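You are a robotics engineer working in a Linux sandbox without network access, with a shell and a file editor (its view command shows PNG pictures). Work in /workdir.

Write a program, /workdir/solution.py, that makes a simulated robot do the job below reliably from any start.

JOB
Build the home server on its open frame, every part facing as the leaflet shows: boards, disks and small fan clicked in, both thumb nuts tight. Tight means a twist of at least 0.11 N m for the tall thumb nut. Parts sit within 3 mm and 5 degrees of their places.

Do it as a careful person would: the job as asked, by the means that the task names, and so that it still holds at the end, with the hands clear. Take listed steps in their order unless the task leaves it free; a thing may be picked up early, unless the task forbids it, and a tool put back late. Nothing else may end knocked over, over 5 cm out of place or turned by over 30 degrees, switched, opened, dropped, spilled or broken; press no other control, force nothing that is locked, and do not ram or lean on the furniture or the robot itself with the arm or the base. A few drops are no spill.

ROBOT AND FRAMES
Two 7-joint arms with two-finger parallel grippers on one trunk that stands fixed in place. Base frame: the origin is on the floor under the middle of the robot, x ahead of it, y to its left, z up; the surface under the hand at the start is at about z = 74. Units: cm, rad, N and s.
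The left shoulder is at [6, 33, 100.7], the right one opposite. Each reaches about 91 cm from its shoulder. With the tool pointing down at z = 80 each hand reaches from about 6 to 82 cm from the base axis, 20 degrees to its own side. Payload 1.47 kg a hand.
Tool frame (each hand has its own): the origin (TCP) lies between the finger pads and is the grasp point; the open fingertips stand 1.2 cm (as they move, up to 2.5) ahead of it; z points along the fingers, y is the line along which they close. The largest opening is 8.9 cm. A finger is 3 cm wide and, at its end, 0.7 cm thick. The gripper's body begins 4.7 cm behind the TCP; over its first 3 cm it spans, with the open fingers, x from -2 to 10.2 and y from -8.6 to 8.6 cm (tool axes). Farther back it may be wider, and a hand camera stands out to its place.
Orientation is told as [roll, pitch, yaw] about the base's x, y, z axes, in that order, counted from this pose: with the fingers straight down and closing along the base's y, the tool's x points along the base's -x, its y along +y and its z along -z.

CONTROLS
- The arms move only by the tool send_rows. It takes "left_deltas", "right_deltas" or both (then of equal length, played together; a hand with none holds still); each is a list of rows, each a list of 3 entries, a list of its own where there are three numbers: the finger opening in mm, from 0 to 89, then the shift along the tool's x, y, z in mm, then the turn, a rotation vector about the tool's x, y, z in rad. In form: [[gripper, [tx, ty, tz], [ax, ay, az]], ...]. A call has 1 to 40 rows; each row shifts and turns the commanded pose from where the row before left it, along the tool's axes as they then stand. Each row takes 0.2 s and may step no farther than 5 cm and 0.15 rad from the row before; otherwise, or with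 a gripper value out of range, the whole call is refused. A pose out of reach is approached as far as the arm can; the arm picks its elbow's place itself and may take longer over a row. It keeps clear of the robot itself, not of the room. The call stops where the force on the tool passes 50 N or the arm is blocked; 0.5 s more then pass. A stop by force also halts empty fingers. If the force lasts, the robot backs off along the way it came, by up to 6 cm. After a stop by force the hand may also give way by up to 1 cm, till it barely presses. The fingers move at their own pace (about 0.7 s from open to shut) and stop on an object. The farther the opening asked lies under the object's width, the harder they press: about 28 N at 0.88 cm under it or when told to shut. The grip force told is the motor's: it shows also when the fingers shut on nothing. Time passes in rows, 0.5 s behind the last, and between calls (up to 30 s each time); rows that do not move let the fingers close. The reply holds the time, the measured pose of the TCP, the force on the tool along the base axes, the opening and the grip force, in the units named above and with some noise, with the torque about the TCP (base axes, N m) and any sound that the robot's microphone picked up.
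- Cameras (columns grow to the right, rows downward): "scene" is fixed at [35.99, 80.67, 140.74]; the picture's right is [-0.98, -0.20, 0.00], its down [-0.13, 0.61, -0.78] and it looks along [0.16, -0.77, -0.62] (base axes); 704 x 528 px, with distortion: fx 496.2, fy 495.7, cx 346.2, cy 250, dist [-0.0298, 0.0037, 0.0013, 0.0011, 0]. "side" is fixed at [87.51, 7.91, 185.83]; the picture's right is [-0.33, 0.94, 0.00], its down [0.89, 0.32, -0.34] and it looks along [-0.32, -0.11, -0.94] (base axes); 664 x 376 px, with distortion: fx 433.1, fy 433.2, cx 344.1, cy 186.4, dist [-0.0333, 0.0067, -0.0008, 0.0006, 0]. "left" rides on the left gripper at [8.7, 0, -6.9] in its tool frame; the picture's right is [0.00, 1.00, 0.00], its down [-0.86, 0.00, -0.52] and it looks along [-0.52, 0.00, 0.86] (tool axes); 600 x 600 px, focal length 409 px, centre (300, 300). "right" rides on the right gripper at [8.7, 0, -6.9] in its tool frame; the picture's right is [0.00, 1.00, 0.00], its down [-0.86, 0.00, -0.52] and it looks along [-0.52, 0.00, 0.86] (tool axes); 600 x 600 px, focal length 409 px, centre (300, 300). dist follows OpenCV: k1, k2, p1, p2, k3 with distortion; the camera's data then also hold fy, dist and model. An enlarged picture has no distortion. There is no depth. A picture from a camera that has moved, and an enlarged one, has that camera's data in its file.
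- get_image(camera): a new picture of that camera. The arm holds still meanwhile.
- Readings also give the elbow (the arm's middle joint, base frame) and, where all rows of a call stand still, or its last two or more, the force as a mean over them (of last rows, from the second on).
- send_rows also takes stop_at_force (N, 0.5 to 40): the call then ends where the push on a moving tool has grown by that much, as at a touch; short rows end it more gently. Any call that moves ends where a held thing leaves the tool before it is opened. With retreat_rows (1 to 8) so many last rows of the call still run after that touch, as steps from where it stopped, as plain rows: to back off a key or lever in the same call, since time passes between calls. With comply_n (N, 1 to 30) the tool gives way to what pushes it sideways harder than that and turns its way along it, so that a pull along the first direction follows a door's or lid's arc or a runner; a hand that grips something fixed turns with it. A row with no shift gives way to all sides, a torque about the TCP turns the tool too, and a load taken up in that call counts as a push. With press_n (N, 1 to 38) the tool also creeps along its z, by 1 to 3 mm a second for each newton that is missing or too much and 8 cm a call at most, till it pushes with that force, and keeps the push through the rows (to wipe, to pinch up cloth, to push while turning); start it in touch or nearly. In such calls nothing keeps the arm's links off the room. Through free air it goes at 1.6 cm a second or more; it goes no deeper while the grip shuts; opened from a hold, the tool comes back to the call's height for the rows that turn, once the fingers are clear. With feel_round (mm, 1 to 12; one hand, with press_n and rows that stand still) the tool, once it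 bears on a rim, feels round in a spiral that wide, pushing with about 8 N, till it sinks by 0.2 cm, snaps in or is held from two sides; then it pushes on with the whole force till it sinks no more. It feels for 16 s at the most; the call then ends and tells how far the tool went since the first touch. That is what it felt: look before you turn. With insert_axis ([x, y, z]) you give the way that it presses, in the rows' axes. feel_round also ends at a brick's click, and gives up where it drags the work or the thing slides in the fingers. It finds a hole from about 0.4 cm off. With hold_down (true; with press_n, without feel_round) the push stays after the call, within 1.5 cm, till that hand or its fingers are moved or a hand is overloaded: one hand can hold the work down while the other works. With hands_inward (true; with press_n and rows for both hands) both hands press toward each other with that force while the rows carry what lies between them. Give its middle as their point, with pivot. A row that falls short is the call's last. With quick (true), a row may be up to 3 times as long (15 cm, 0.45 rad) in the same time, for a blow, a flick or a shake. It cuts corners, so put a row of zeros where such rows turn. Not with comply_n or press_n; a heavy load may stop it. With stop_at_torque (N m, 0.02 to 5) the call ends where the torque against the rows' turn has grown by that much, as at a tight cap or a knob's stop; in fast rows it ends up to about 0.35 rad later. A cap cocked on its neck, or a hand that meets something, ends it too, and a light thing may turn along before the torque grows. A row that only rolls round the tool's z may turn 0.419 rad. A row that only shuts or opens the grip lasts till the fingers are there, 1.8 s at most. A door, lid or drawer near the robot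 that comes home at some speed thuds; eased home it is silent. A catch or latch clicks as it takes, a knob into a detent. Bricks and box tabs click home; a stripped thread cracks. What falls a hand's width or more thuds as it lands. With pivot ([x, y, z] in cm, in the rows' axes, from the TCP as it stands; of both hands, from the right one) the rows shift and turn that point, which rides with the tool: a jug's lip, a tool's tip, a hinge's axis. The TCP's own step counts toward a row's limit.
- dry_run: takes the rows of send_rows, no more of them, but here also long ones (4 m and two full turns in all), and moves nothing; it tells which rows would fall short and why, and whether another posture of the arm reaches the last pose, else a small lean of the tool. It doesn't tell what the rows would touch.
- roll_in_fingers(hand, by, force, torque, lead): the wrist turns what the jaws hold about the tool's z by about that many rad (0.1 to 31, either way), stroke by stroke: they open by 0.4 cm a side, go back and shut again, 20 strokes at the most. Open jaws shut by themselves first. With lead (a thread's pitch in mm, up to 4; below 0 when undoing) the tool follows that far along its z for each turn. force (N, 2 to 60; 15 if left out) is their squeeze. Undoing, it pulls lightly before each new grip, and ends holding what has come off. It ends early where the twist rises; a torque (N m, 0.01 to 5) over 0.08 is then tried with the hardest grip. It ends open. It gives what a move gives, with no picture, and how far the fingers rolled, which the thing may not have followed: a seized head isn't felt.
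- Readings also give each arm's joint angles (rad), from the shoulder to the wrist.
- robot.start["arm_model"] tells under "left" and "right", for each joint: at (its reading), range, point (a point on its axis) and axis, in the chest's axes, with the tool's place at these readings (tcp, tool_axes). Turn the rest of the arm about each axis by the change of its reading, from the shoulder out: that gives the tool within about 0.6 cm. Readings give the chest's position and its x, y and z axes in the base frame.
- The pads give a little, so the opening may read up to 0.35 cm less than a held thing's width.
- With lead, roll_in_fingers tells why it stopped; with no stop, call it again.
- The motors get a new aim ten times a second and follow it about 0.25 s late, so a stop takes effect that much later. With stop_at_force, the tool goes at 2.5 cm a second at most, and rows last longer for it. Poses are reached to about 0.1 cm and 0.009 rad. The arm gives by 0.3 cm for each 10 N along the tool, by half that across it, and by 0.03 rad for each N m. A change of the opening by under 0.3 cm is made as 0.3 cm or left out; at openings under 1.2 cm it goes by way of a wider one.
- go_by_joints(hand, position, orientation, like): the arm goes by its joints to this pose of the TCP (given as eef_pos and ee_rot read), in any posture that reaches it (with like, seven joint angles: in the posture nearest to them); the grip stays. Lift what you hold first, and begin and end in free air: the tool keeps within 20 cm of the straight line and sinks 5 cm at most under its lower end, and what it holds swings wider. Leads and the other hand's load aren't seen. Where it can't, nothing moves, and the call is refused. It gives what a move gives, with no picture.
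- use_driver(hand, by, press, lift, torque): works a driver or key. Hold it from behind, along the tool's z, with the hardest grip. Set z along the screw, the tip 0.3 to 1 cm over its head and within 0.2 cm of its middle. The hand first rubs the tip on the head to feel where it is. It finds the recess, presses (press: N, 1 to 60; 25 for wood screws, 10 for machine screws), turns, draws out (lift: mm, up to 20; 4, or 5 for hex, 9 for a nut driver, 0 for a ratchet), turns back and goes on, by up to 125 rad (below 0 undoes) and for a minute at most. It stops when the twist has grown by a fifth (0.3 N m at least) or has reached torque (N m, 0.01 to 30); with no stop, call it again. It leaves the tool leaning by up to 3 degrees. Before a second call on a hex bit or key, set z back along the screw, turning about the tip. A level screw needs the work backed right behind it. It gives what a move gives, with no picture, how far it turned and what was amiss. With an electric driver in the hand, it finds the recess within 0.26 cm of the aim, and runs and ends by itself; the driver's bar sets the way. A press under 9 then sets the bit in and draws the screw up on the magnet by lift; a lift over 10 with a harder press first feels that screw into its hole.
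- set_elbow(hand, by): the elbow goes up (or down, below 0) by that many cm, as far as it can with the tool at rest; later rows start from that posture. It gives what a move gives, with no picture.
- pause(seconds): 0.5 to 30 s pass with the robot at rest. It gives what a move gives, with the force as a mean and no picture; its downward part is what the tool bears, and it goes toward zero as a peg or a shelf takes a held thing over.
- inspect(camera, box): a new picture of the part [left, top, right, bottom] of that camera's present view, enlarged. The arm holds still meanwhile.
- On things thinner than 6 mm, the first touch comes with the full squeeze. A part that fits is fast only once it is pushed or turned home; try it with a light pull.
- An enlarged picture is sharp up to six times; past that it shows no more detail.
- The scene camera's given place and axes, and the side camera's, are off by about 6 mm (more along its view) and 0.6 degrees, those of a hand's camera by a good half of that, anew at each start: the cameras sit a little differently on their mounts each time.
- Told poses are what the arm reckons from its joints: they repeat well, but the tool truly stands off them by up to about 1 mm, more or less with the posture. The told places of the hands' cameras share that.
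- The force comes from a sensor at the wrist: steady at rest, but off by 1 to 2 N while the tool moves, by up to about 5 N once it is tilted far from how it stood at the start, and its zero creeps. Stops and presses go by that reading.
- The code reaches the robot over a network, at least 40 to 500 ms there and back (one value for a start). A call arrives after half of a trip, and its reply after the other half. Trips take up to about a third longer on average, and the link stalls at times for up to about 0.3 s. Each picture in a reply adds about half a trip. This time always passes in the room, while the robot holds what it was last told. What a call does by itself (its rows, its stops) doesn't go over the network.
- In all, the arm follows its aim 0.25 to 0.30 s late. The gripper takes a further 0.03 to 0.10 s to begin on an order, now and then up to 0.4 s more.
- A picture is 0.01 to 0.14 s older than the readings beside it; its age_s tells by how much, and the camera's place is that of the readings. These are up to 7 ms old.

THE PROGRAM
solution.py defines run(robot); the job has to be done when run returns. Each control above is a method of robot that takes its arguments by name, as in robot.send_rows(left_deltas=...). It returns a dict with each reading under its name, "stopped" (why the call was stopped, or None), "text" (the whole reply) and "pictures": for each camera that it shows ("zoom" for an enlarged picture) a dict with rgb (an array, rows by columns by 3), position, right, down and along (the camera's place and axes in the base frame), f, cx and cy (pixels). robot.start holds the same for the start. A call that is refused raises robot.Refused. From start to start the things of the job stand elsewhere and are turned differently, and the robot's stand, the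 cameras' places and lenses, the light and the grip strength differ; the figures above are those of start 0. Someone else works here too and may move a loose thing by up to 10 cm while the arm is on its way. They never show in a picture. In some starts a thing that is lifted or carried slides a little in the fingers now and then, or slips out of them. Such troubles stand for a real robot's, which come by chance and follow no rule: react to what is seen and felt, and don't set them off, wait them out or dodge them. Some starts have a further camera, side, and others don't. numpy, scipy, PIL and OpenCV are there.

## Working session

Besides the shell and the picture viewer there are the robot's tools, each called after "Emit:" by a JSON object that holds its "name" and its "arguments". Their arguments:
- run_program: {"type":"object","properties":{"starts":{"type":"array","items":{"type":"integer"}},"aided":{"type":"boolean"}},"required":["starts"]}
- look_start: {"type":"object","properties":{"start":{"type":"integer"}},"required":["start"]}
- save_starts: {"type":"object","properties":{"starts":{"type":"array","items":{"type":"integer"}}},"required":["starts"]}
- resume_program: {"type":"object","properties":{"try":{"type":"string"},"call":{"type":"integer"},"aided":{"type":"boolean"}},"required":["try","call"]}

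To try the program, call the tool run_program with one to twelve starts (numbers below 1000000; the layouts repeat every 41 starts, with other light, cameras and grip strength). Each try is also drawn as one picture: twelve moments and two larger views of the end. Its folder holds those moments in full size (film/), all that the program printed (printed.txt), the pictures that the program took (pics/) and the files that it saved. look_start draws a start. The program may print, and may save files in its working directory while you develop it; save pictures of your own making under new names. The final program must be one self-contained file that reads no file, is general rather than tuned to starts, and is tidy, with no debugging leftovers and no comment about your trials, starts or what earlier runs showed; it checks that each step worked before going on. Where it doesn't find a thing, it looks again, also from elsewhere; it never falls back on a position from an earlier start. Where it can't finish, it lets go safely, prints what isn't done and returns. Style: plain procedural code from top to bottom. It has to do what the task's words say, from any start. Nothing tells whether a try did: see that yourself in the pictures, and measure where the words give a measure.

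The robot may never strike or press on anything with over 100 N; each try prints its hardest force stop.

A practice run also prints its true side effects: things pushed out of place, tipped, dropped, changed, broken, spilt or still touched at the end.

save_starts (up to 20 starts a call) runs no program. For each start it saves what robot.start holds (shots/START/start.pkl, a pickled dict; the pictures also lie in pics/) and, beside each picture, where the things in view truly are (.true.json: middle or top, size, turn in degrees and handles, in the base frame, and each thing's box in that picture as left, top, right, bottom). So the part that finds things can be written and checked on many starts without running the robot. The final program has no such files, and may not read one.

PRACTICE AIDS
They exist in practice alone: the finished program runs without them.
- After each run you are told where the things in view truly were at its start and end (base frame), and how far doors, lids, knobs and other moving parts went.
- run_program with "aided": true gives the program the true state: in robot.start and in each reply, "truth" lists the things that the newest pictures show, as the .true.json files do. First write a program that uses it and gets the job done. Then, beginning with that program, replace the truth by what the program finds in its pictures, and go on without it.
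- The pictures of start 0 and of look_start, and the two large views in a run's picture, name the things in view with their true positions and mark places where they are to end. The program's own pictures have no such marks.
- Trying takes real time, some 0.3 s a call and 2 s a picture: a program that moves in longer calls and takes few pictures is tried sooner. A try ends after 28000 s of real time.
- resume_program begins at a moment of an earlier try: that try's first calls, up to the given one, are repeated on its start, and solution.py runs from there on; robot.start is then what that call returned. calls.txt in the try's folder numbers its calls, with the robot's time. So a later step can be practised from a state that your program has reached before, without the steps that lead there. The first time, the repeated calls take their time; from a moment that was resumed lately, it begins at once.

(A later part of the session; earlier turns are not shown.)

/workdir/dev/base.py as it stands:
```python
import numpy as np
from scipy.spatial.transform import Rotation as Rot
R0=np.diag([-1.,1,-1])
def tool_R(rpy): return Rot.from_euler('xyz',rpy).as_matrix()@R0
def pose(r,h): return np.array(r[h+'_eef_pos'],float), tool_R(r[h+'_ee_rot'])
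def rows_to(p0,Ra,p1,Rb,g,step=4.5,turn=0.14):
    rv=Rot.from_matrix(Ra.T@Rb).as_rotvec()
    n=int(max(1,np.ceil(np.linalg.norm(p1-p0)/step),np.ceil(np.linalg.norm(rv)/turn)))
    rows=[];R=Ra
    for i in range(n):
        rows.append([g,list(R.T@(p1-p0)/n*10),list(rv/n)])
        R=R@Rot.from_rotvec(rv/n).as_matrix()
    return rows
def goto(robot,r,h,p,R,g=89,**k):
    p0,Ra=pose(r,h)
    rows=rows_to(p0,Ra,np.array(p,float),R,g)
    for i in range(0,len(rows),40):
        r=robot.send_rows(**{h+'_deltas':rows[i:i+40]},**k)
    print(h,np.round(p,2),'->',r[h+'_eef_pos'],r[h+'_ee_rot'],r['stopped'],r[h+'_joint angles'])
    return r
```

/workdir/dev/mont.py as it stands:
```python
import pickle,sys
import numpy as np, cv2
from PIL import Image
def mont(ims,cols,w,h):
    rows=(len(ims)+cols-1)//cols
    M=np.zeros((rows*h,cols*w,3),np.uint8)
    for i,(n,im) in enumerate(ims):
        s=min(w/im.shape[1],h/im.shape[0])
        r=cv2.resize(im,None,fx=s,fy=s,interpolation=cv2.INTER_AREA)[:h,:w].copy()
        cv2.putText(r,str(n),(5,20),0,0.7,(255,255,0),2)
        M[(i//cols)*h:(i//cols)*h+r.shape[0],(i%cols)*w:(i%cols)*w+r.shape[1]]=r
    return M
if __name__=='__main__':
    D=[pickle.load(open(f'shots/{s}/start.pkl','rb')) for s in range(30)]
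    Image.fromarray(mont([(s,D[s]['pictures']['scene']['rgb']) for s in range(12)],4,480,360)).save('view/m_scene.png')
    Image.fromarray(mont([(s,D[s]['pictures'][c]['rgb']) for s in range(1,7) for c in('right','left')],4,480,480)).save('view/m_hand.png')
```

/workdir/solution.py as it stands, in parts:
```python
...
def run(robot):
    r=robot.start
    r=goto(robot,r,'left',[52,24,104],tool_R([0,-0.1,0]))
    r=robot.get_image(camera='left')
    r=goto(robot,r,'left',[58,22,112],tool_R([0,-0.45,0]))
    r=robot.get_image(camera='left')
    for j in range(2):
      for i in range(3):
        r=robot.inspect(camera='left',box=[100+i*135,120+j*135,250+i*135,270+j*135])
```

Emit:
{"name": "run_program", "arguments": {"starts": [0]}}

```text
start 0: the program crashed; ended at 2 s after 2 calls; force stops 0; side effects: none; picture: runs/005_start0/film.png
truly, at the start (base frame, cm): open computer frame middle [60.1, -3.7, 75.7], turned -96.0 degrees; processor middle [44.5, 24.9, 75.3], turned -73.0 degrees; copper cooler middle [46.0, 41.1, 75.8], turned -18.0 degrees; large case fan middle [59.1, -41.2, 78.0], turned -99.0 degrees; large case fan middle [55.7, -30.5, 78.0], turned -93.0 degrees; power supply middle [78.6, -30.5, 78.1], turned -126.0 degrees; motherboard middle [62.9, 25.5, 77.0], turned -92.0 degrees; small orange fan middle [35.0, 34.8, 74.7], turned -29.0 degrees; tall thumb nut middle [36.3, 21.6, 74.8], turned -79.0 degrees; tall thumb nut middle [42.6, 2.4, 74.8], turned -57.0 degrees; red memory stick middle [44.7, -25.2, 76.3], turned -89.0 degrees; blue disk middle [44.9, -37.8, 78.1], turned -89.0 degrees; red memory stick middle [44.8, -29.4, 76.3], turned -89.0 degrees; blue disk middle [45.0, -42.0, 78.1], turned -89.0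 degrees; network card middle [54.8, -55.8, 74.7], turned -150.0 degrees; slotted parts holder middle [44.9, -33.6, 75.2], turned -89.0 degrees
truly, at the end (base frame, cm): open computer frame middle [60.1, -3.7, 75.7], turned -96.0 degrees; processor middle [44.5, 24.9, 75.3], turned -73.0 degrees; copper cooler middle [46.0, 41.1, 75.8], turned -18.0 degrees; large case fan middle [59.1, -41.2, 78.0], turned -99.0 degrees; large case fan middle [55.7, -30.5, 78.0], turned -93.0 degrees; power supply middle [78.6, -30.5, 78.1], turned -126.0 degrees; motherboard middle [62.9, 25.5, 77.0], turned -92.0 degrees; small orange fan middle [35.0, 34.8, 74.7], turned -29.0 degrees; tall thumb nut middle [36.3, 21.6, 74.8], turned -79.0 degrees; tall thumb nut middle [42.6, 2.4, 74.8], turned -57.0 degrees; red memory stick middle [44.7, -25.2, 76.3], turned -89.0 degrees; blue disk middle [44.9, -37.8, 78.1], turned -89.0 degrees; red memory stick middle [44.8, -29.4, 76.3], turned -89.0 degrees; blue disk middle [45.0, -42.0, 78.1], turned -89.0 degrees; network card middle [54.8, -55.8, 74.7], turned -150.0 degrees; slotted parts holder middle [44.9, -33.6, 75.2], turned -89.0 degrees
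left [ 52  24 104] -> [52.02, 24.03, 103.98] [-0.004, -0.101, 0.0] None [0.332, -0.117, -0.124, 1.983, -0.033, 1.175, -2.923]
Traceback (most recent call last):
  File "solution.py", line 25, in run
    r=goto(robot,r,'left',[58,22,112],tool_R([0,-0.45,0]))
  File "solution.py", line 15, in goto
    p0,Ra=pose(r,h)
          ~~~~^^^^^
  File "solution.py", line 5, in pose
    def pose(r,h): return np.array(r[h+'_eef_pos'],float), tool_R(r[h+'_ee_rot'])
                                   ~^^^^^^^^^^^^^^
KeyError: 'left_eef_pos'
```

```bash
cd /workdir; sed -i 's/r=robot.get_image/q=robot.get_image/; s/r=robot.inspect/q=robot.inspect/' solution.py
```

```text
(no output)
```

Emit:
{"name": "run_program", "arguments": {"starts": [0]}}

```text
start 0: the program ran to its end; ended at 8 s after 10 calls; force stops 0; side effects: none; picture: runs/006_start0/film.png
truly, at the start (base frame, cm): open computer frame middle [60.1, -3.7, 75.7], turned -96.0 degrees; processor middle [44.5, 24.9, 75.3], turned -73.0 degrees; copper cooler middle [46.0, 41.1, 75.8], turned -18.0 degrees; large case fan middle [59.1, -41.2, 78.0], turned -99.0 degrees; large case fan middle [55.7, -30.5, 78.0], turned -93.0 degrees; power supply middle [78.6, -30.5, 78.1], turned -126.0 degrees; motherboard middle [62.9, 25.5, 77.0], turned -92.0 degrees; small orange fan middle [35.0, 34.8, 74.7], turned -29.0 degrees; tall thumb nut middle [36.3, 21.6, 74.8], turned -79.0 degrees; tall thumb nut middle [42.6, 2.4, 74.8], turned -57.0 degrees; red memory stick middle [44.7, -25.2, 76.3], turned -89.0 degrees; blue disk middle [44.9, -37.8, 78.1], turned -89.0 degrees; red memory stick middle [44.8, -29.4, 76.3], turned -89.0 degrees; blue disk middle [45.0, -42.0, 78.1], turned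 -89.0 degrees; network card middle [54.8, -55.8, 74.7], turned -150.0 degrees; slotted parts holder middle [44.9, -33.6, 75.2], turned -89.0 degrees
truly, at the end (base frame, cm): open computer frame middle [60.1, -3.7, 75.7], turned -96.0 degrees; processor middle [44.5, 24.9, 75.3], turned -73.0 degrees; copper cooler middle [46.0, 41.1, 75.8], turned -18.0 degrees; large case fan middle [59.1, -41.2, 78.0], turned -99.0 degrees; large case fan middle [55.7, -30.5, 78.0], turned -93.0 degrees; power supply middle [78.6, -30.5, 78.1], turned -126.0 degrees; motherboard middle [62.9, 25.5, 77.0], turned -92.0 degrees; small orange fan middle [35.0, 34.8, 74.7], turned -29.0 degrees; tall thumb nut middle [36.3, 21.6, 74.8], turned -79.0 degrees; tall thumb nut middle [42.6, 2.4, 74.8], turned -57.0 degrees; red memory stick middle [44.7, -25.2, 76.3], turned -89.0 degrees; blue disk middle [44.9, -37.8, 78.1], turned -89.0 degrees; red memory stick middle [44.8, -29.4, 76.3], turned -89.0 degrees; blue disk middle [45.0, -42.0, 78.1], turned -89.0 degrees; network card middle [54.8, -55.8, 74.7], turned -150.0 degrees; slotted parts holder middle [44.9, -33.6, 75.2], turned -89.0 degrees
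left [ 52  24 104] -> [52.02, 24.03, 103.98] [-0.004, -0.101, 0.0] None [0.332, -0.117, -0.124, 1.983, -0.033, 1.175, -2.923]
left [ 58  22 112] -> [58.01, 21.93, 112.07] [0.007, -0.448, 0.0] None [0.339, -0.15, -0.08, 1.922, -0.159, 0.941, -2.819]
```

```bash
cd /workdir; ls runs/006_start0/pics/*.png; cat > dev/mm.py <<'E'
#!/usr/bin/env python3
# usage: mm.py out cols size [r] files...
import sys,os,numpy as np
sys.path.insert(0,'/workdir/dev')
from mont import mont
from PIL import Image
out,cols,size=sys.argv[1],int(sys.argv[2]),int(sys.argv[3]); fs=sys.argv[4:]
rot=fs[0]=='r'
if rot: fs=fs[1:]
ims=[]
for f in fs:
    a=np.array(Image.open(f).convert('RGB'))
    if rot: a=a[::-1,::-1]
    ims.append((os.path.basename(f)[:-4],a))
h=int(size*ims[0][1].shape[0]/ims[0][1].shape[1])
Image.fromarray(mont(ims,cols,size,h)).save('/workdir/view/'+out+'.png')
E
chmod +x dev/mm.py; dev/mm.py a 2 600 r runs/006_start0/pics/00[24]_left.png
```

```text
runs/006_start0/pics/000_left.png
runs/006_start0/pics/000_right.png
runs/006_start0/pics/000_scene.png
runs/006_start0/pics/000_side.png
runs/006_start0/pics/002_left.png
runs/006_start0/pics/004_left.png
runs/006_start0/pics/005_zoom.png
runs/006_start0/pics/006_zoom.png
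runs/006_start0/pics/008_zoom.png
runs/006_start0/pics/009_zoom.png
runs/006_start0/pics/010_zoom.png
runs/006_start0/pics/011_zoom.png
```

View /workdir/view/a.png

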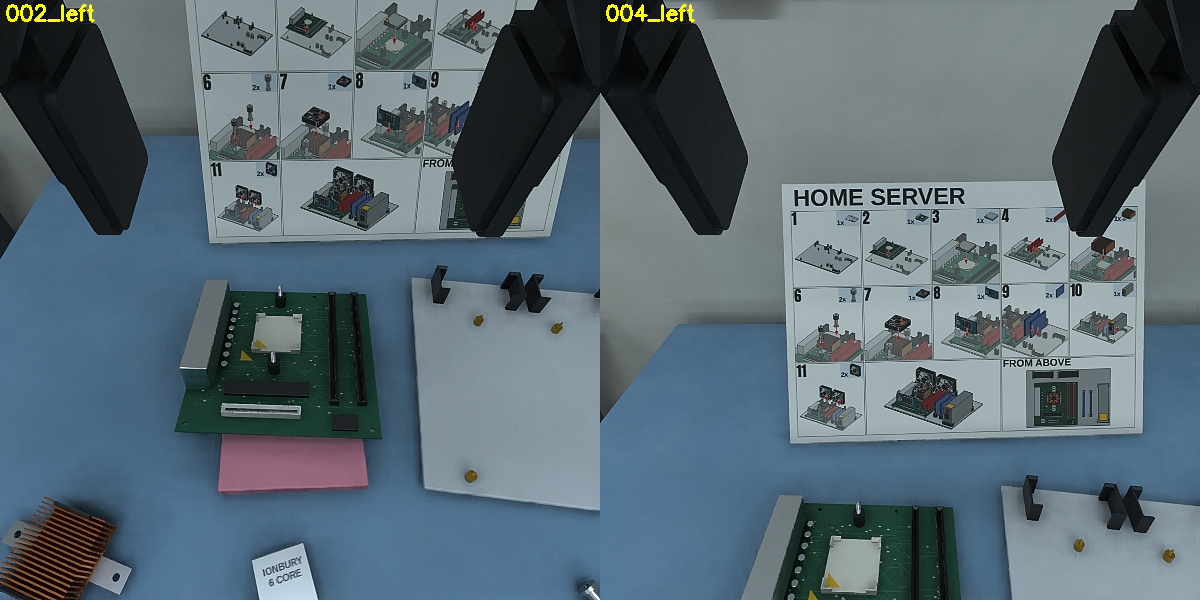

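```bash
cd /workdir; cat dev/base.py > solution.py; cat >> solution.py <<'E'
def run(robot):
    r=robot.start
    r=goto(robot,r,'left',[58,22,112],tool_R([0,-0.45,0]))
    r=goto(robot,r,'left',[60,17.5,110],tool_R([0,-0.50,0]))
    q=robot.get_image(camera='left')
    for j in range(3):
      for i in range(5):
        cx=[445,372,300,228,155][i]; cy=[335,258,182][j]
        q=robot.inspect(camera='left',box=[cx-55,cy-55,cx+55,cy+55])
E
```

```text
(no output)
```

Emit:
{"name": "run_program", "arguments": {"starts": [0]}}

```text
start 0: the program ran to its end; ended at 12 s after 18 calls; force stops 0; side effects: none; picture: runs/007_start0/film.png
truly, at the start (base frame, cm): open computer frame middle [60.1, -3.7, 75.7], turned -96.0 degrees; processor middle [44.5, 24.9, 75.3], turned -73.0 degrees; copper cooler middle [46.0, 41.1, 75.8], turned -18.0 degrees; large case fan middle [59.1, -41.2, 78.0], turned -99.0 degrees; large case fan middle [55.7, -30.5, 78.0], turned -93.0 degrees; power supply middle [78.6, -30.5, 78.1], turned -126.0 degrees; motherboard middle [62.9, 25.5, 77.0], turned -92.0 degrees; small orange fan middle [35.0, 34.8, 74.7], turned -29.0 degrees; tall thumb nut middle [36.3, 21.6, 74.8], turned -79.0 degrees; tall thumb nut middle [42.6, 2.4, 74.8], turned -57.0 degrees; red memory stick middle [44.7, -25.2, 76.3], turned -89.0 degrees; blue disk middle [44.9, -37.8, 78.1], turned -89.0 degrees; red memory stick middle [44.8, -29.4, 76.3], turned -89.0 degrees; blue disk middle [45.0, -42.0, 78.1], turned -89.0 degrees; network card middle [54.8, -55.8, 74.7], turned -150.0 degrees; slotted parts holder middle [44.9, -33.6, 75.2], turned -89.0 degrees
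truly, at the end (base frame, cm): open computer frame middle [60.1, -3.7, 75.7], turned -96.0 degrees; processor middle [44.5, 24.9, 75.3], turned -73.0 degrees; copper cooler middle [46.0, 41.1, 75.8], turned -18.0 degrees; large case fan middle [59.1, -41.2, 78.0], turned -99.0 degrees; large case fan middle [55.7, -30.5, 78.0], turned -93.0 degrees; power supply middle [78.6, -30.5, 78.1], turned -126.0 degrees; motherboard middle [62.9, 25.5, 77.0], turned -92.0 degrees; small orange fan middle [35.0, 34.8, 74.7], turned -29.0 degrees; tall thumb nut middle [36.3, 21.6, 74.8], turned -79.0 degrees; tall thumb nut middle [42.6, 2.4, 74.8], turned -57.0 degrees; red memory stick middle [44.7, -25.2, 76.3], turned -89.0 degrees; blue disk middle [44.9, -37.8, 78.1], turned -89.0 degrees; red memory stick middle [44.8, -29.4, 76.3], turned -89.0 degrees; blue disk middle [45.0, -42.0, 78.1], turned -89.0 degrees; network card middle [54.8, -55.8, 74.7], turned -150.0 degrees; slotted parts holder middle [44.9, -33.6, 75.2], turned -89.0 degrees
left [ 58  22 112] -> [57.99, 21.97, 111.99] [0.0, -0.449, -0.005] None [0.347, -0.154, -0.094, 1.929, -0.15, 0.935, -2.831]
left [ 60.   17.5 110. ] -> [60.03, 17.54, 110.01] [-0.002, -0.497, 0.007] None [0.372, -0.072, -0.042, 1.92, -0.216, 0.831, -2.698]
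```

```bash
cd /workdir; d=$(ls -d runs/*|tail -1); ls $d/pics/*.png | tail -17; dev/mm.py a 4 400 r $d/pics/003_left.png $d/pics/*zoom.png
```

```text
runs/007_start0/pics/000_side.png
runs/007_start0/pics/003_left.png
runs/007_start0/pics/004_zoom.png
runs/007_start0/pics/005_zoom.png
runs/007_start0/pics/006_zoom.png
runs/007_start0/pics/008_zoom.png
runs/007_start0/pics/009_zoom.png
runs/007_start0/pics/010_zoom.png
runs/007_start0/pics/011_zoom.png
runs/007_start0/pics/012_zoom.png
runs/007_start0/pics/013_zoom.png
runs/007_start0/pics/014_zoom.png
runs/007_start0/pics/015_zoom.png
runs/007_start0/pics/016_zoom.png
runs/007_start0/pics/017_zoom.png
runs/007_start0/pics/019_zoom.png
runs/007_start0/pics/020_zoom.png
```

View /workdir/view/a.png

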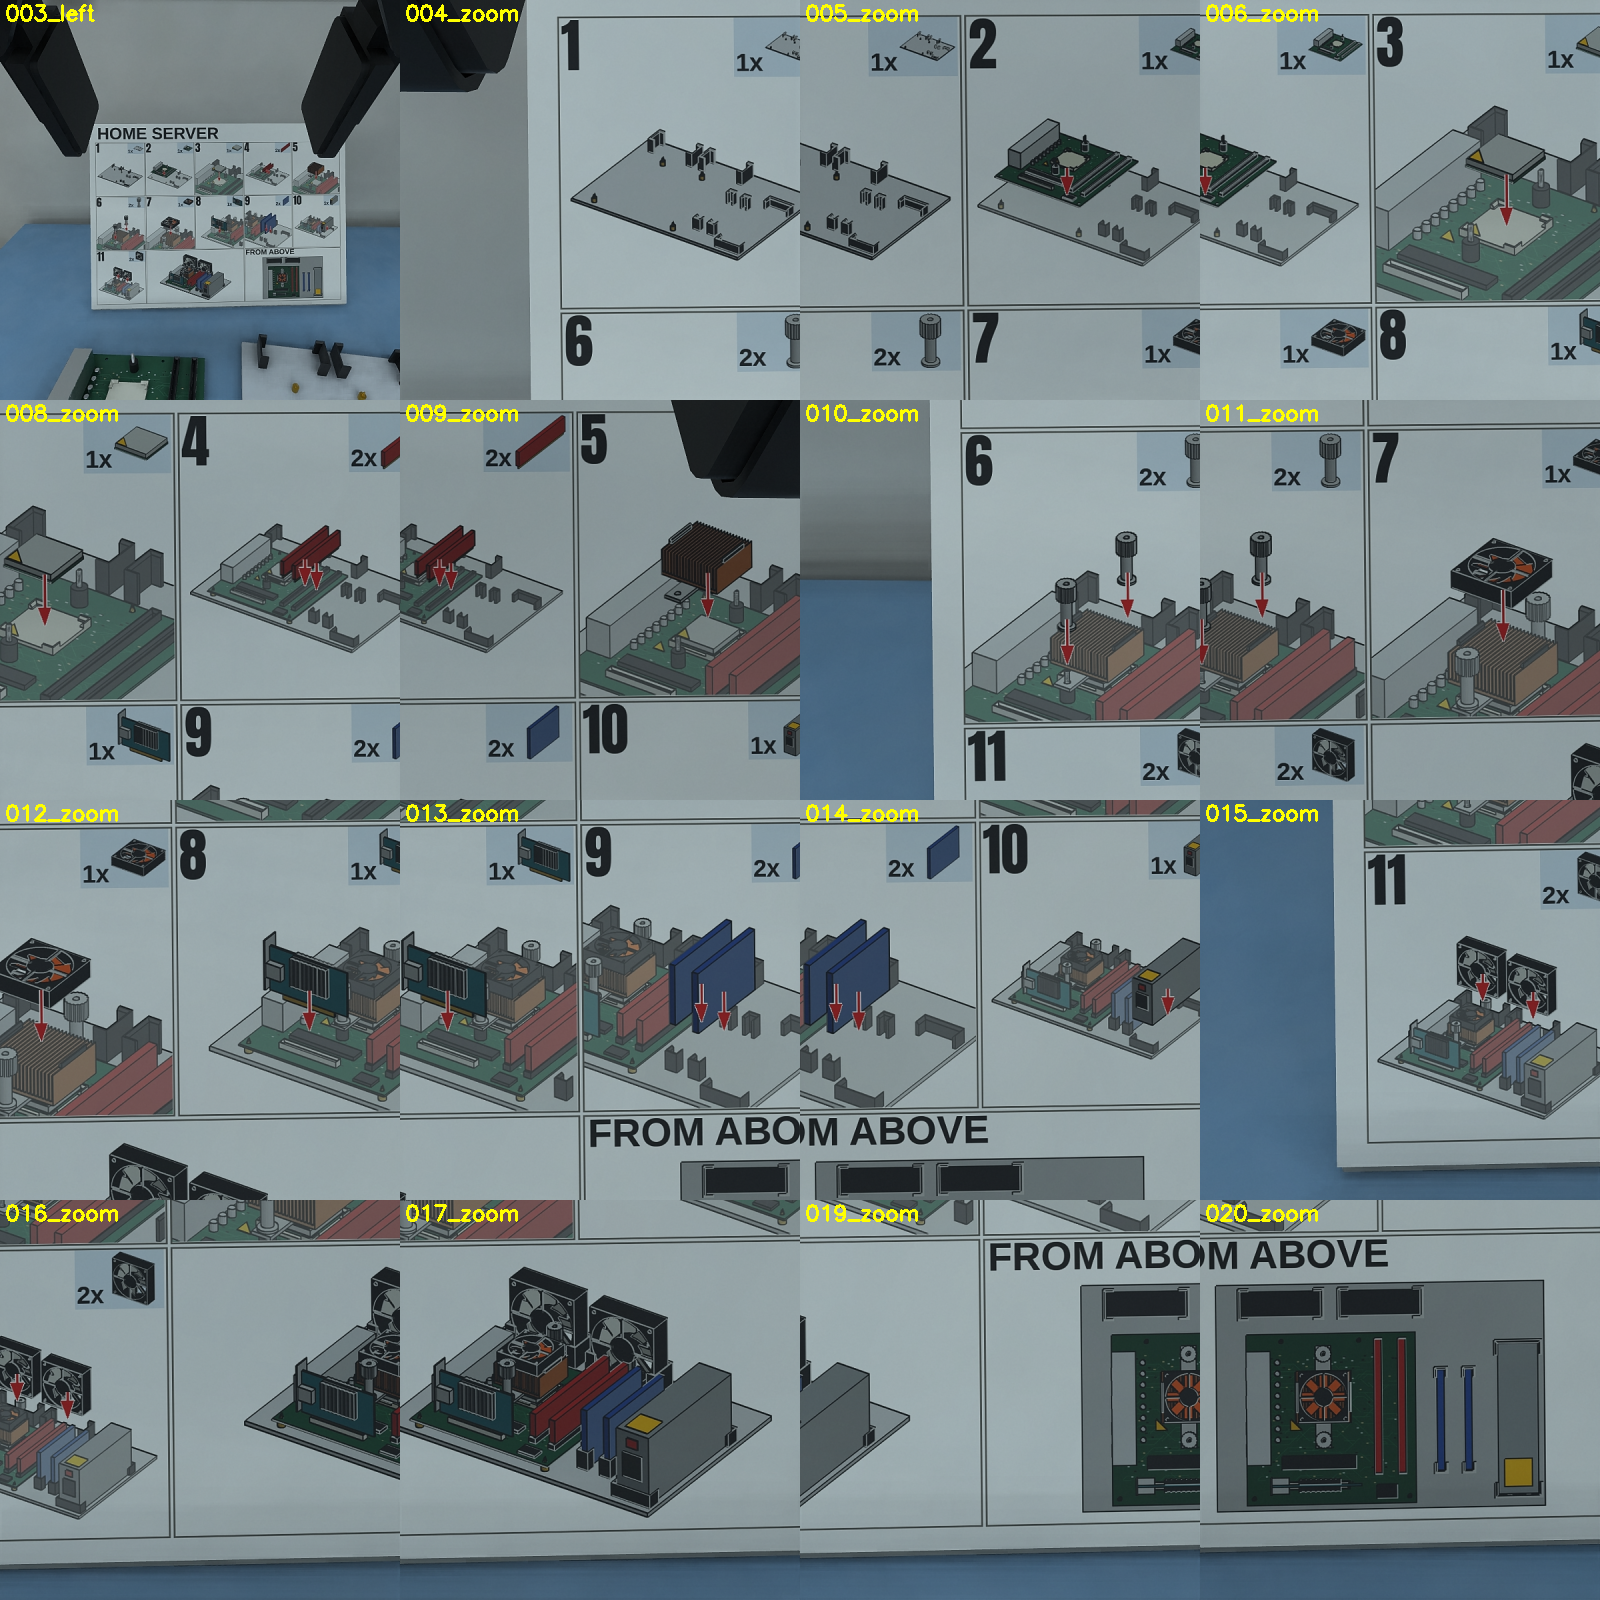

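```bash
cd /workdir; d=runs/007_start0; dev/mm.py a 2 900 r $d/pics/017_zoom.png $d/pics/020_zoom.png
```

```text
(no output)
```

View /workdir/view/a.png

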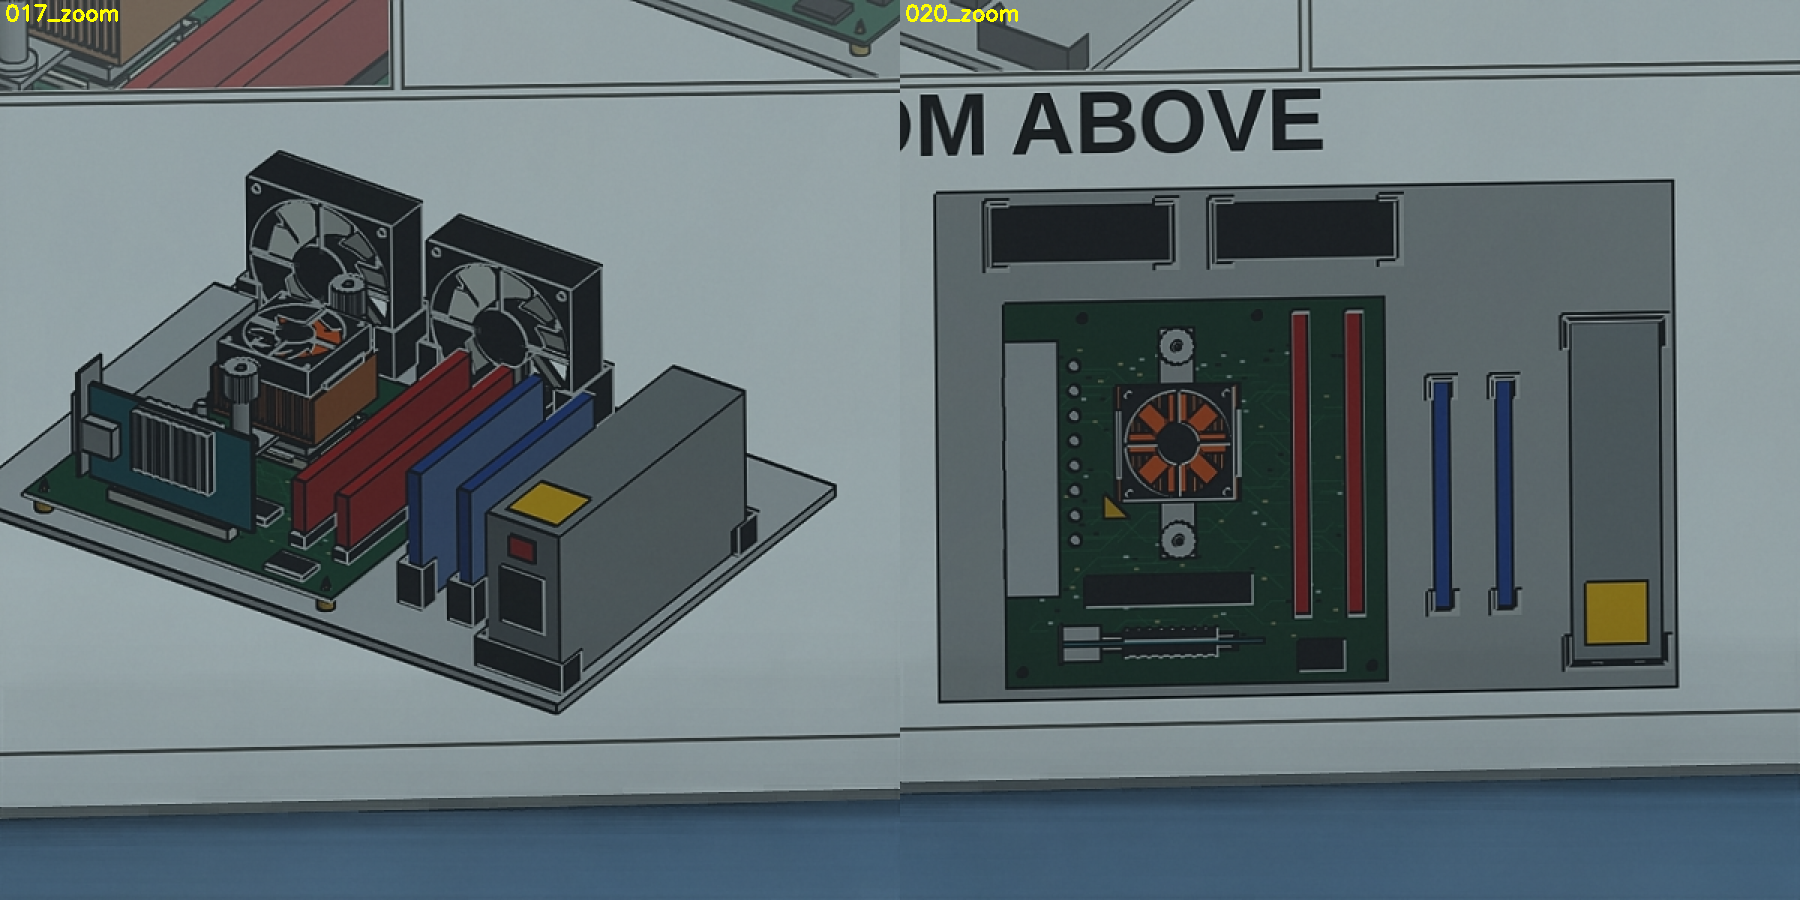

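View /workdir/runs/007_start0/film.png

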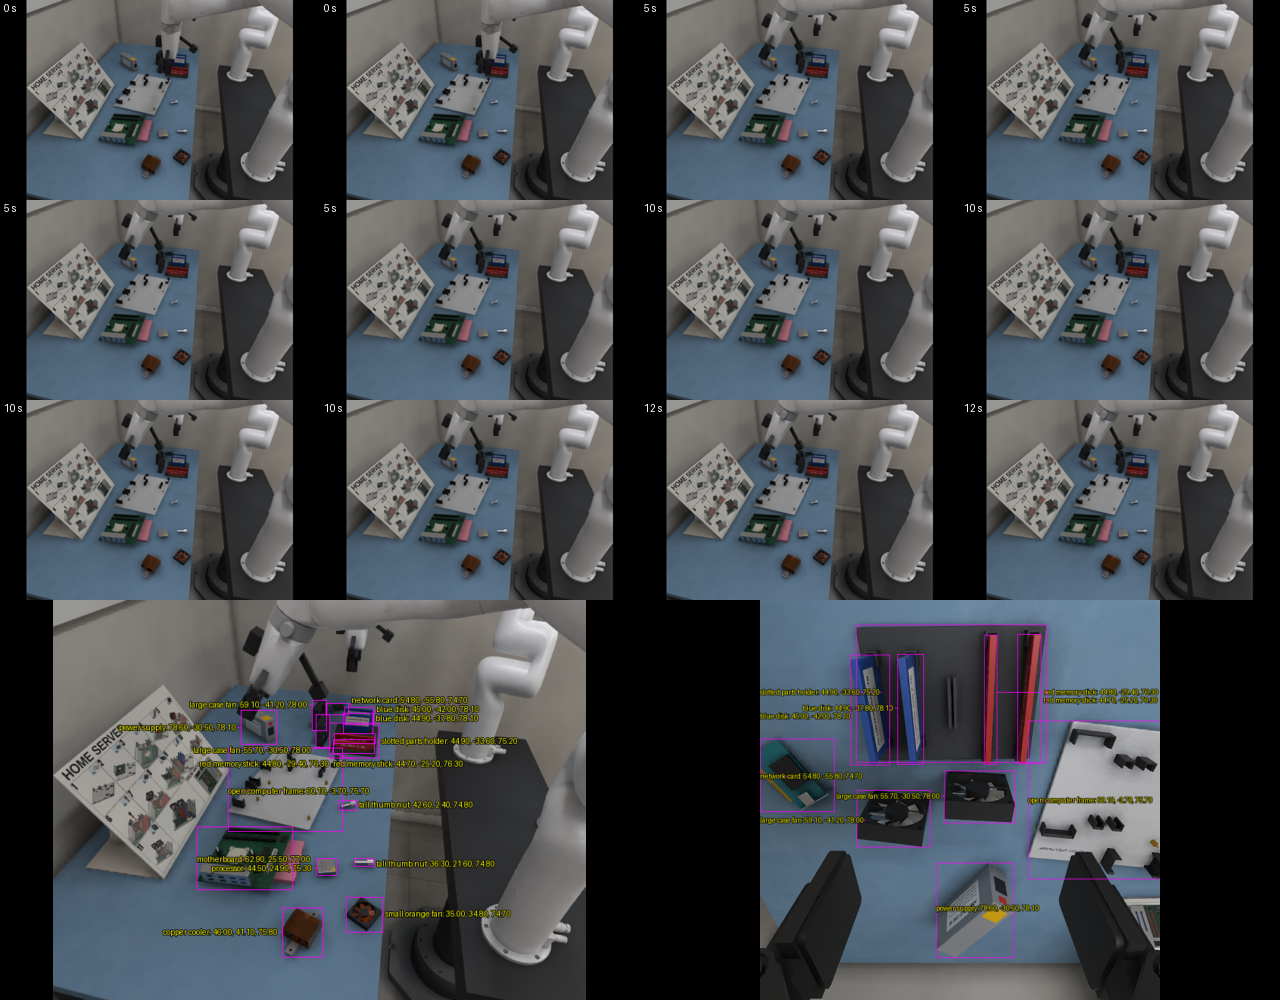

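```bash
cd /workdir; cat >> dev/base.py <<'E'
CAM_P=np.array([8.7,0,-6.9])
_a=np.array([-0.5169,0,0.856]);_a/=np.linalg.norm(_a)
CAM_R=np.column_stack([[0,1,0],np.cross(_a,[0,1,0]),_a])
def look_pose(P,d,yaw,pitch=0.):
    R=Rot.from_euler('z',yaw).as_matrix()@tool_R([0,pitch,0])
    c=np.array(P,float)-d*(R@CAM_R[:,2])
    return c-R@CAM_P,R
def eul(R): return list(Rot.from_matrix(R@R0).as_euler('xyz'))
def jump(robot,r,h,p,R):
    try:
        r=robot.go_by_joints(hand=h,position=list(map(float,p)),orientation=eul(R))
    except robot.Refused as e:
        print('refused',h,np.round(p,1),np.round(eul(R),2),e); return r,False
    return r,True
def zoom(robot,h,size,c=(300,300)):
    return robot.inspect(camera=h,box=[int(c[0]-size/2),int(c[1]-size/2),int(c[0]+size/2),int(c[1]+size/2)])
E
cat dev/base.py > solution.py; cat >> solution.py <<'E'
import pickle,time
def run(robot):
    r=robot.start
    T={}
    for t in r['truth']: T.setdefault(t['name'],[]).append(t)
    print(robot.dry_run(left_deltas=[[89,[0,0,0],[0,0,-1.0]],[89,[-500,0,0],[0,0,0]]]))
    print(robot.dry_run(left_deltas=[[89,[0,0,0],[0,0,1.0]]]))
    out=[]
    def views(h,name,P,size,yaws,d=24,pitch=0.):
        nonlocal r
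        for y in yaws:
            p,R=look_pose(P,d,np.radians(y),pitch)
            t0=time.time()
            r,ok=jump(robot,r,h,p+[0,0,8],R)
            if not ok: continue
            t1=time.time()
            r=goto(robot,r,h,p,R)
            t2=time.time()
            q=zoom(robot,h,min(600,size*409/d))
            print('times',round(t1-t0,1),round(t2-t1,1),round(time.time()-t2,1),r['time'])
            out.append((name,h,{k:v for k,v in r.items() if k!='pictures'},q['pictures']['zoom']))
            r=goto(robot,r,h,p+[0,0,8],R)
    views('left','nut',[42.4,45.6,74.8],6,[0,90,180])
    views('left','cooler',T['copper cooler'][0]['centre'],12,[0,50,90,180])
    views('left','sfan',T['small orange fan'][0]['centre'],8,[0,90])
    views('left','cpu',T['processor'][0]['centre'],7,[0,90],pitch=-0.3)
    print(r['text'])
    pickle.dump(out,open('views.pkl','wb'))
E
```

```text
(no output)
```

Emit:
{"name": "run_program", "arguments": {"starts": [1], "aided": true}}

```text
start 1: the program ran to its end; ended at 71 s after 46 calls; force stops 0; side effects: none; picture: runs/008_start1/film.png
truly, at the start (base frame, cm): open computer frame middle [58.2, 9.2, 75.7], turned -92.0 degrees; processor middle [52.2, 34.0, 75.3], turned -97.0 degrees; copper cooler middle [52.0, 56.1, 75.8], turned 90.0 degrees; large case fan middle [60.2, -23.3, 78.0], turned -78.0 degrees; large case fan middle [73.5, -23.8, 78.0], turned -115.0 degrees; power supply middle [68.2, -13.3, 78.1], turned -95.0 degrees; motherboard middle [65.9, 39.7, 77.1], turned -80.0 degrees; small orange fan middle [41.9, 54.7, 74.7], turned -66.0 degrees; tall thumb nut middle [40.4, -7.0, 74.8], turned -150.0 degrees; tall thumb nut middle [42.4, 45.6, 74.8], turned -152.0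 degrees; red memory stick middle [46.4, -15.1, 76.3], turned -83.0 degrees; blue disk middle [47.8, -27.5, 78.1], turned -83.0 degrees; red memory stick middle [46.8, -19.2, 76.3], turned -83.0 degrees; blue disk middle [48.3, -31.7, 78.1], turned -83.0 degrees; network card middle [71.1, -39.3, 74.7], turned 137.0 degrees; slotted parts holder middle [47.3, -23.4, 75.2], turned -83.0 degrees
truly, at the end (base frame, cm): open computer frame middle [58.2, 9.2, 75.7], turned -92.0 degrees; processor middle [52.2, 34.0, 75.3], turned -97.0 degrees; copper cooler middle [52.0, 56.1, 75.8], turned 90.0 degrees; large case fan middle [60.2, -23.3, 78.0], turned -78.0 degrees; large case fan middle [73.5, -23.8, 78.0], turned -115.0 degrees; power supply middle [68.2, -13.3, 78.1], turned -95.0 degrees; motherboard middle [65.9, 39.7, 77.1], turned -80.0 degrees; small orange fan middle [41.9, 54.7, 74.7], turned -66.0 degrees; tall thumb nut middle [40.4, -7.0, 74.8], turned -150.0 degrees; tall thumb nut middle [42.4, 45.6, 74.8], turned -152.0 degrees; red memory stick middle [46.4, -15.1, 76.3], turned -83.0 degrees; blue disk middle [47.8, -27.5, 78.1], turned -83.0 degrees; red memory stick middle [46.8, -19.2, 76.3], turned -83.0 degrees; blue disk middle [48.3, -31.7, 78.1], turned -83.0 degrees; network card middle [71.1, -39.3, 74.7], turned 137.0 degrees; black foam pad middle [52.2, 34.0, 74.5], turned -97.0 degrees
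04, 0.784, -1.703, 1.92, 0.778, 1.415, 3.002]
left [52.   52.39 89.44] -> [52.06, 52.4, 89.45] [0.0, 0.0, 1.576] None [1.593, -1.461, -1.299, 1.925, -1.37, 1.784, -1.152]
times 7.5 1.9 0.9 37.1
left [52.   52.39 97.44] -> [51.96, 52.43, 97.44] [0.002, -0.002, 1.567] None [1.642, -1.353, -1.176, 1.799, -1.255, 1.894, -1.18]
left [55.71 56.1  89.44] -> [55.72, 56.04, 89.48] [-0.004, 0.0, -3.14] None [1.728, -0.709, -1.916, 1.789, -0.728, 1.182, 0.04]
times 2.7 2.0 1.0 42.3
left [55.71 56.1  97.44] -> [55.71, 56.07, 97.44] [0.0, 0.002, 3.142] None [1.698, -0.635, -1.819, 1.663, -0.632, 1.349, -0.019]
left [38.19 54.7  88.34] -> [38.17, 54.7, 88.31] [-0.004, 0.002, 0.0] None [-0.878, -0.157, 0.281, 2.463, 0.061, 0.833, 2.501]
times 5.5 1.9 0.9 49.0
left [38.19 54.7  96.34] -> [38.2, 54.63, 96.34] [0.004, 0.002, 0.004] None [-0.867, -0.278, 0.258, 2.33, 0.075, 1.08, 2.491]
left [41.9  50.99 88.34] -> [41.93, 50.93, 88.4] [0.002, 0.0, 1.573] None [1.131, -1.045, -1.353, 2.325, -1.042, 1.365, -1.253]
times 6.6 2.0 0.9 57.0
left [41.9  50.99 96.34] -> [41.88, 50.99, 96.33] [-0.007, -0.004, 1.571] None [1.105, -1.016, -1.171, 2.213, -0.906, 1.515, -1.297]
left [44.63 34.   87.24] -> [44.64, 34.02, 87.22] [-0.004, -0.3, 0.0] None [1.323, -1.215, -1.288, 2.628, -1.386, 1.192, -2.255]
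times 3.0 1.9 1.0 62.1
left [44.63 34.   95.24] -> [44.6, 34.04, 95.24] [0.003, -0.302, 0.0] None [1.319, -1.206, -1.051, 2.529, -1.168, 1.34, -2.316]
left [52.2  26.43 87.24] -> [52.16, 26.46, 87.18] [0.007, -0.302, 1.571] None [0.375, 0.171, -0.12, 2.126, -0.332, 0.956, -1.107]
times 4.4 2.1 0.9 68.3
left [52.2  26.43 95.24] -> [52.16, 26.39, 95.15] [-0.002, -0.295, 1.573] None [0.375, 0.061, -0.106, 2.023, -0.304, 1.157, -1.164]
time: 70.7
left_eef_pos: [52.16, 26.39, 95.15]
left_ee_rot: [-0.002, -0.295, 1.573]
left_wrist_force: [0.0, -0.4, 0.2]
left_moment: [0.05, 0.0, 0.0]
left_gripper_width: 8.88
left_gripper_force: 0.0
left_joint angles: [0.375, 0.061, -0.106, 2.023, -0.304, 1.157, -1.164]
left_elbow: [12.68, 31.01, 129.62]
right_eef_pos: [45.96, -5.44, 101.39]
right_ee_rot: [-0.002, 0.0, 0.0]
right_wrist_force: [-0.1, 0.1, -0.5]
right_moment: [0.0, -0.02, -0.01]
right_gripper_width: 8.88
right_gripper_force: 0.0
right_joint angles: [0.539, 0.028, 0.066, 1.873, -0.002, 1.243, -2.536]
right_elbow: [11.0, -29.6, 129.81]
left joints allow a turn about the tool's z of: [1.745, -4.189]
chest position: [-0.01, 0.02, 100.7]
chest axes: [[1.0, 0.0, 0.0], [0.0, 1.0, 0.0], [0.0, 0.0, 1.0]]
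```

```bash
cd /workdir; d=$(ls -d runs/*|tail -1); ls $d; dev/mm.py a 4 480 r $d/pics/*zoom.png
```

```text
calls.txt
film
film.png
pics
printed.txt
solution.py
views.pkl
```

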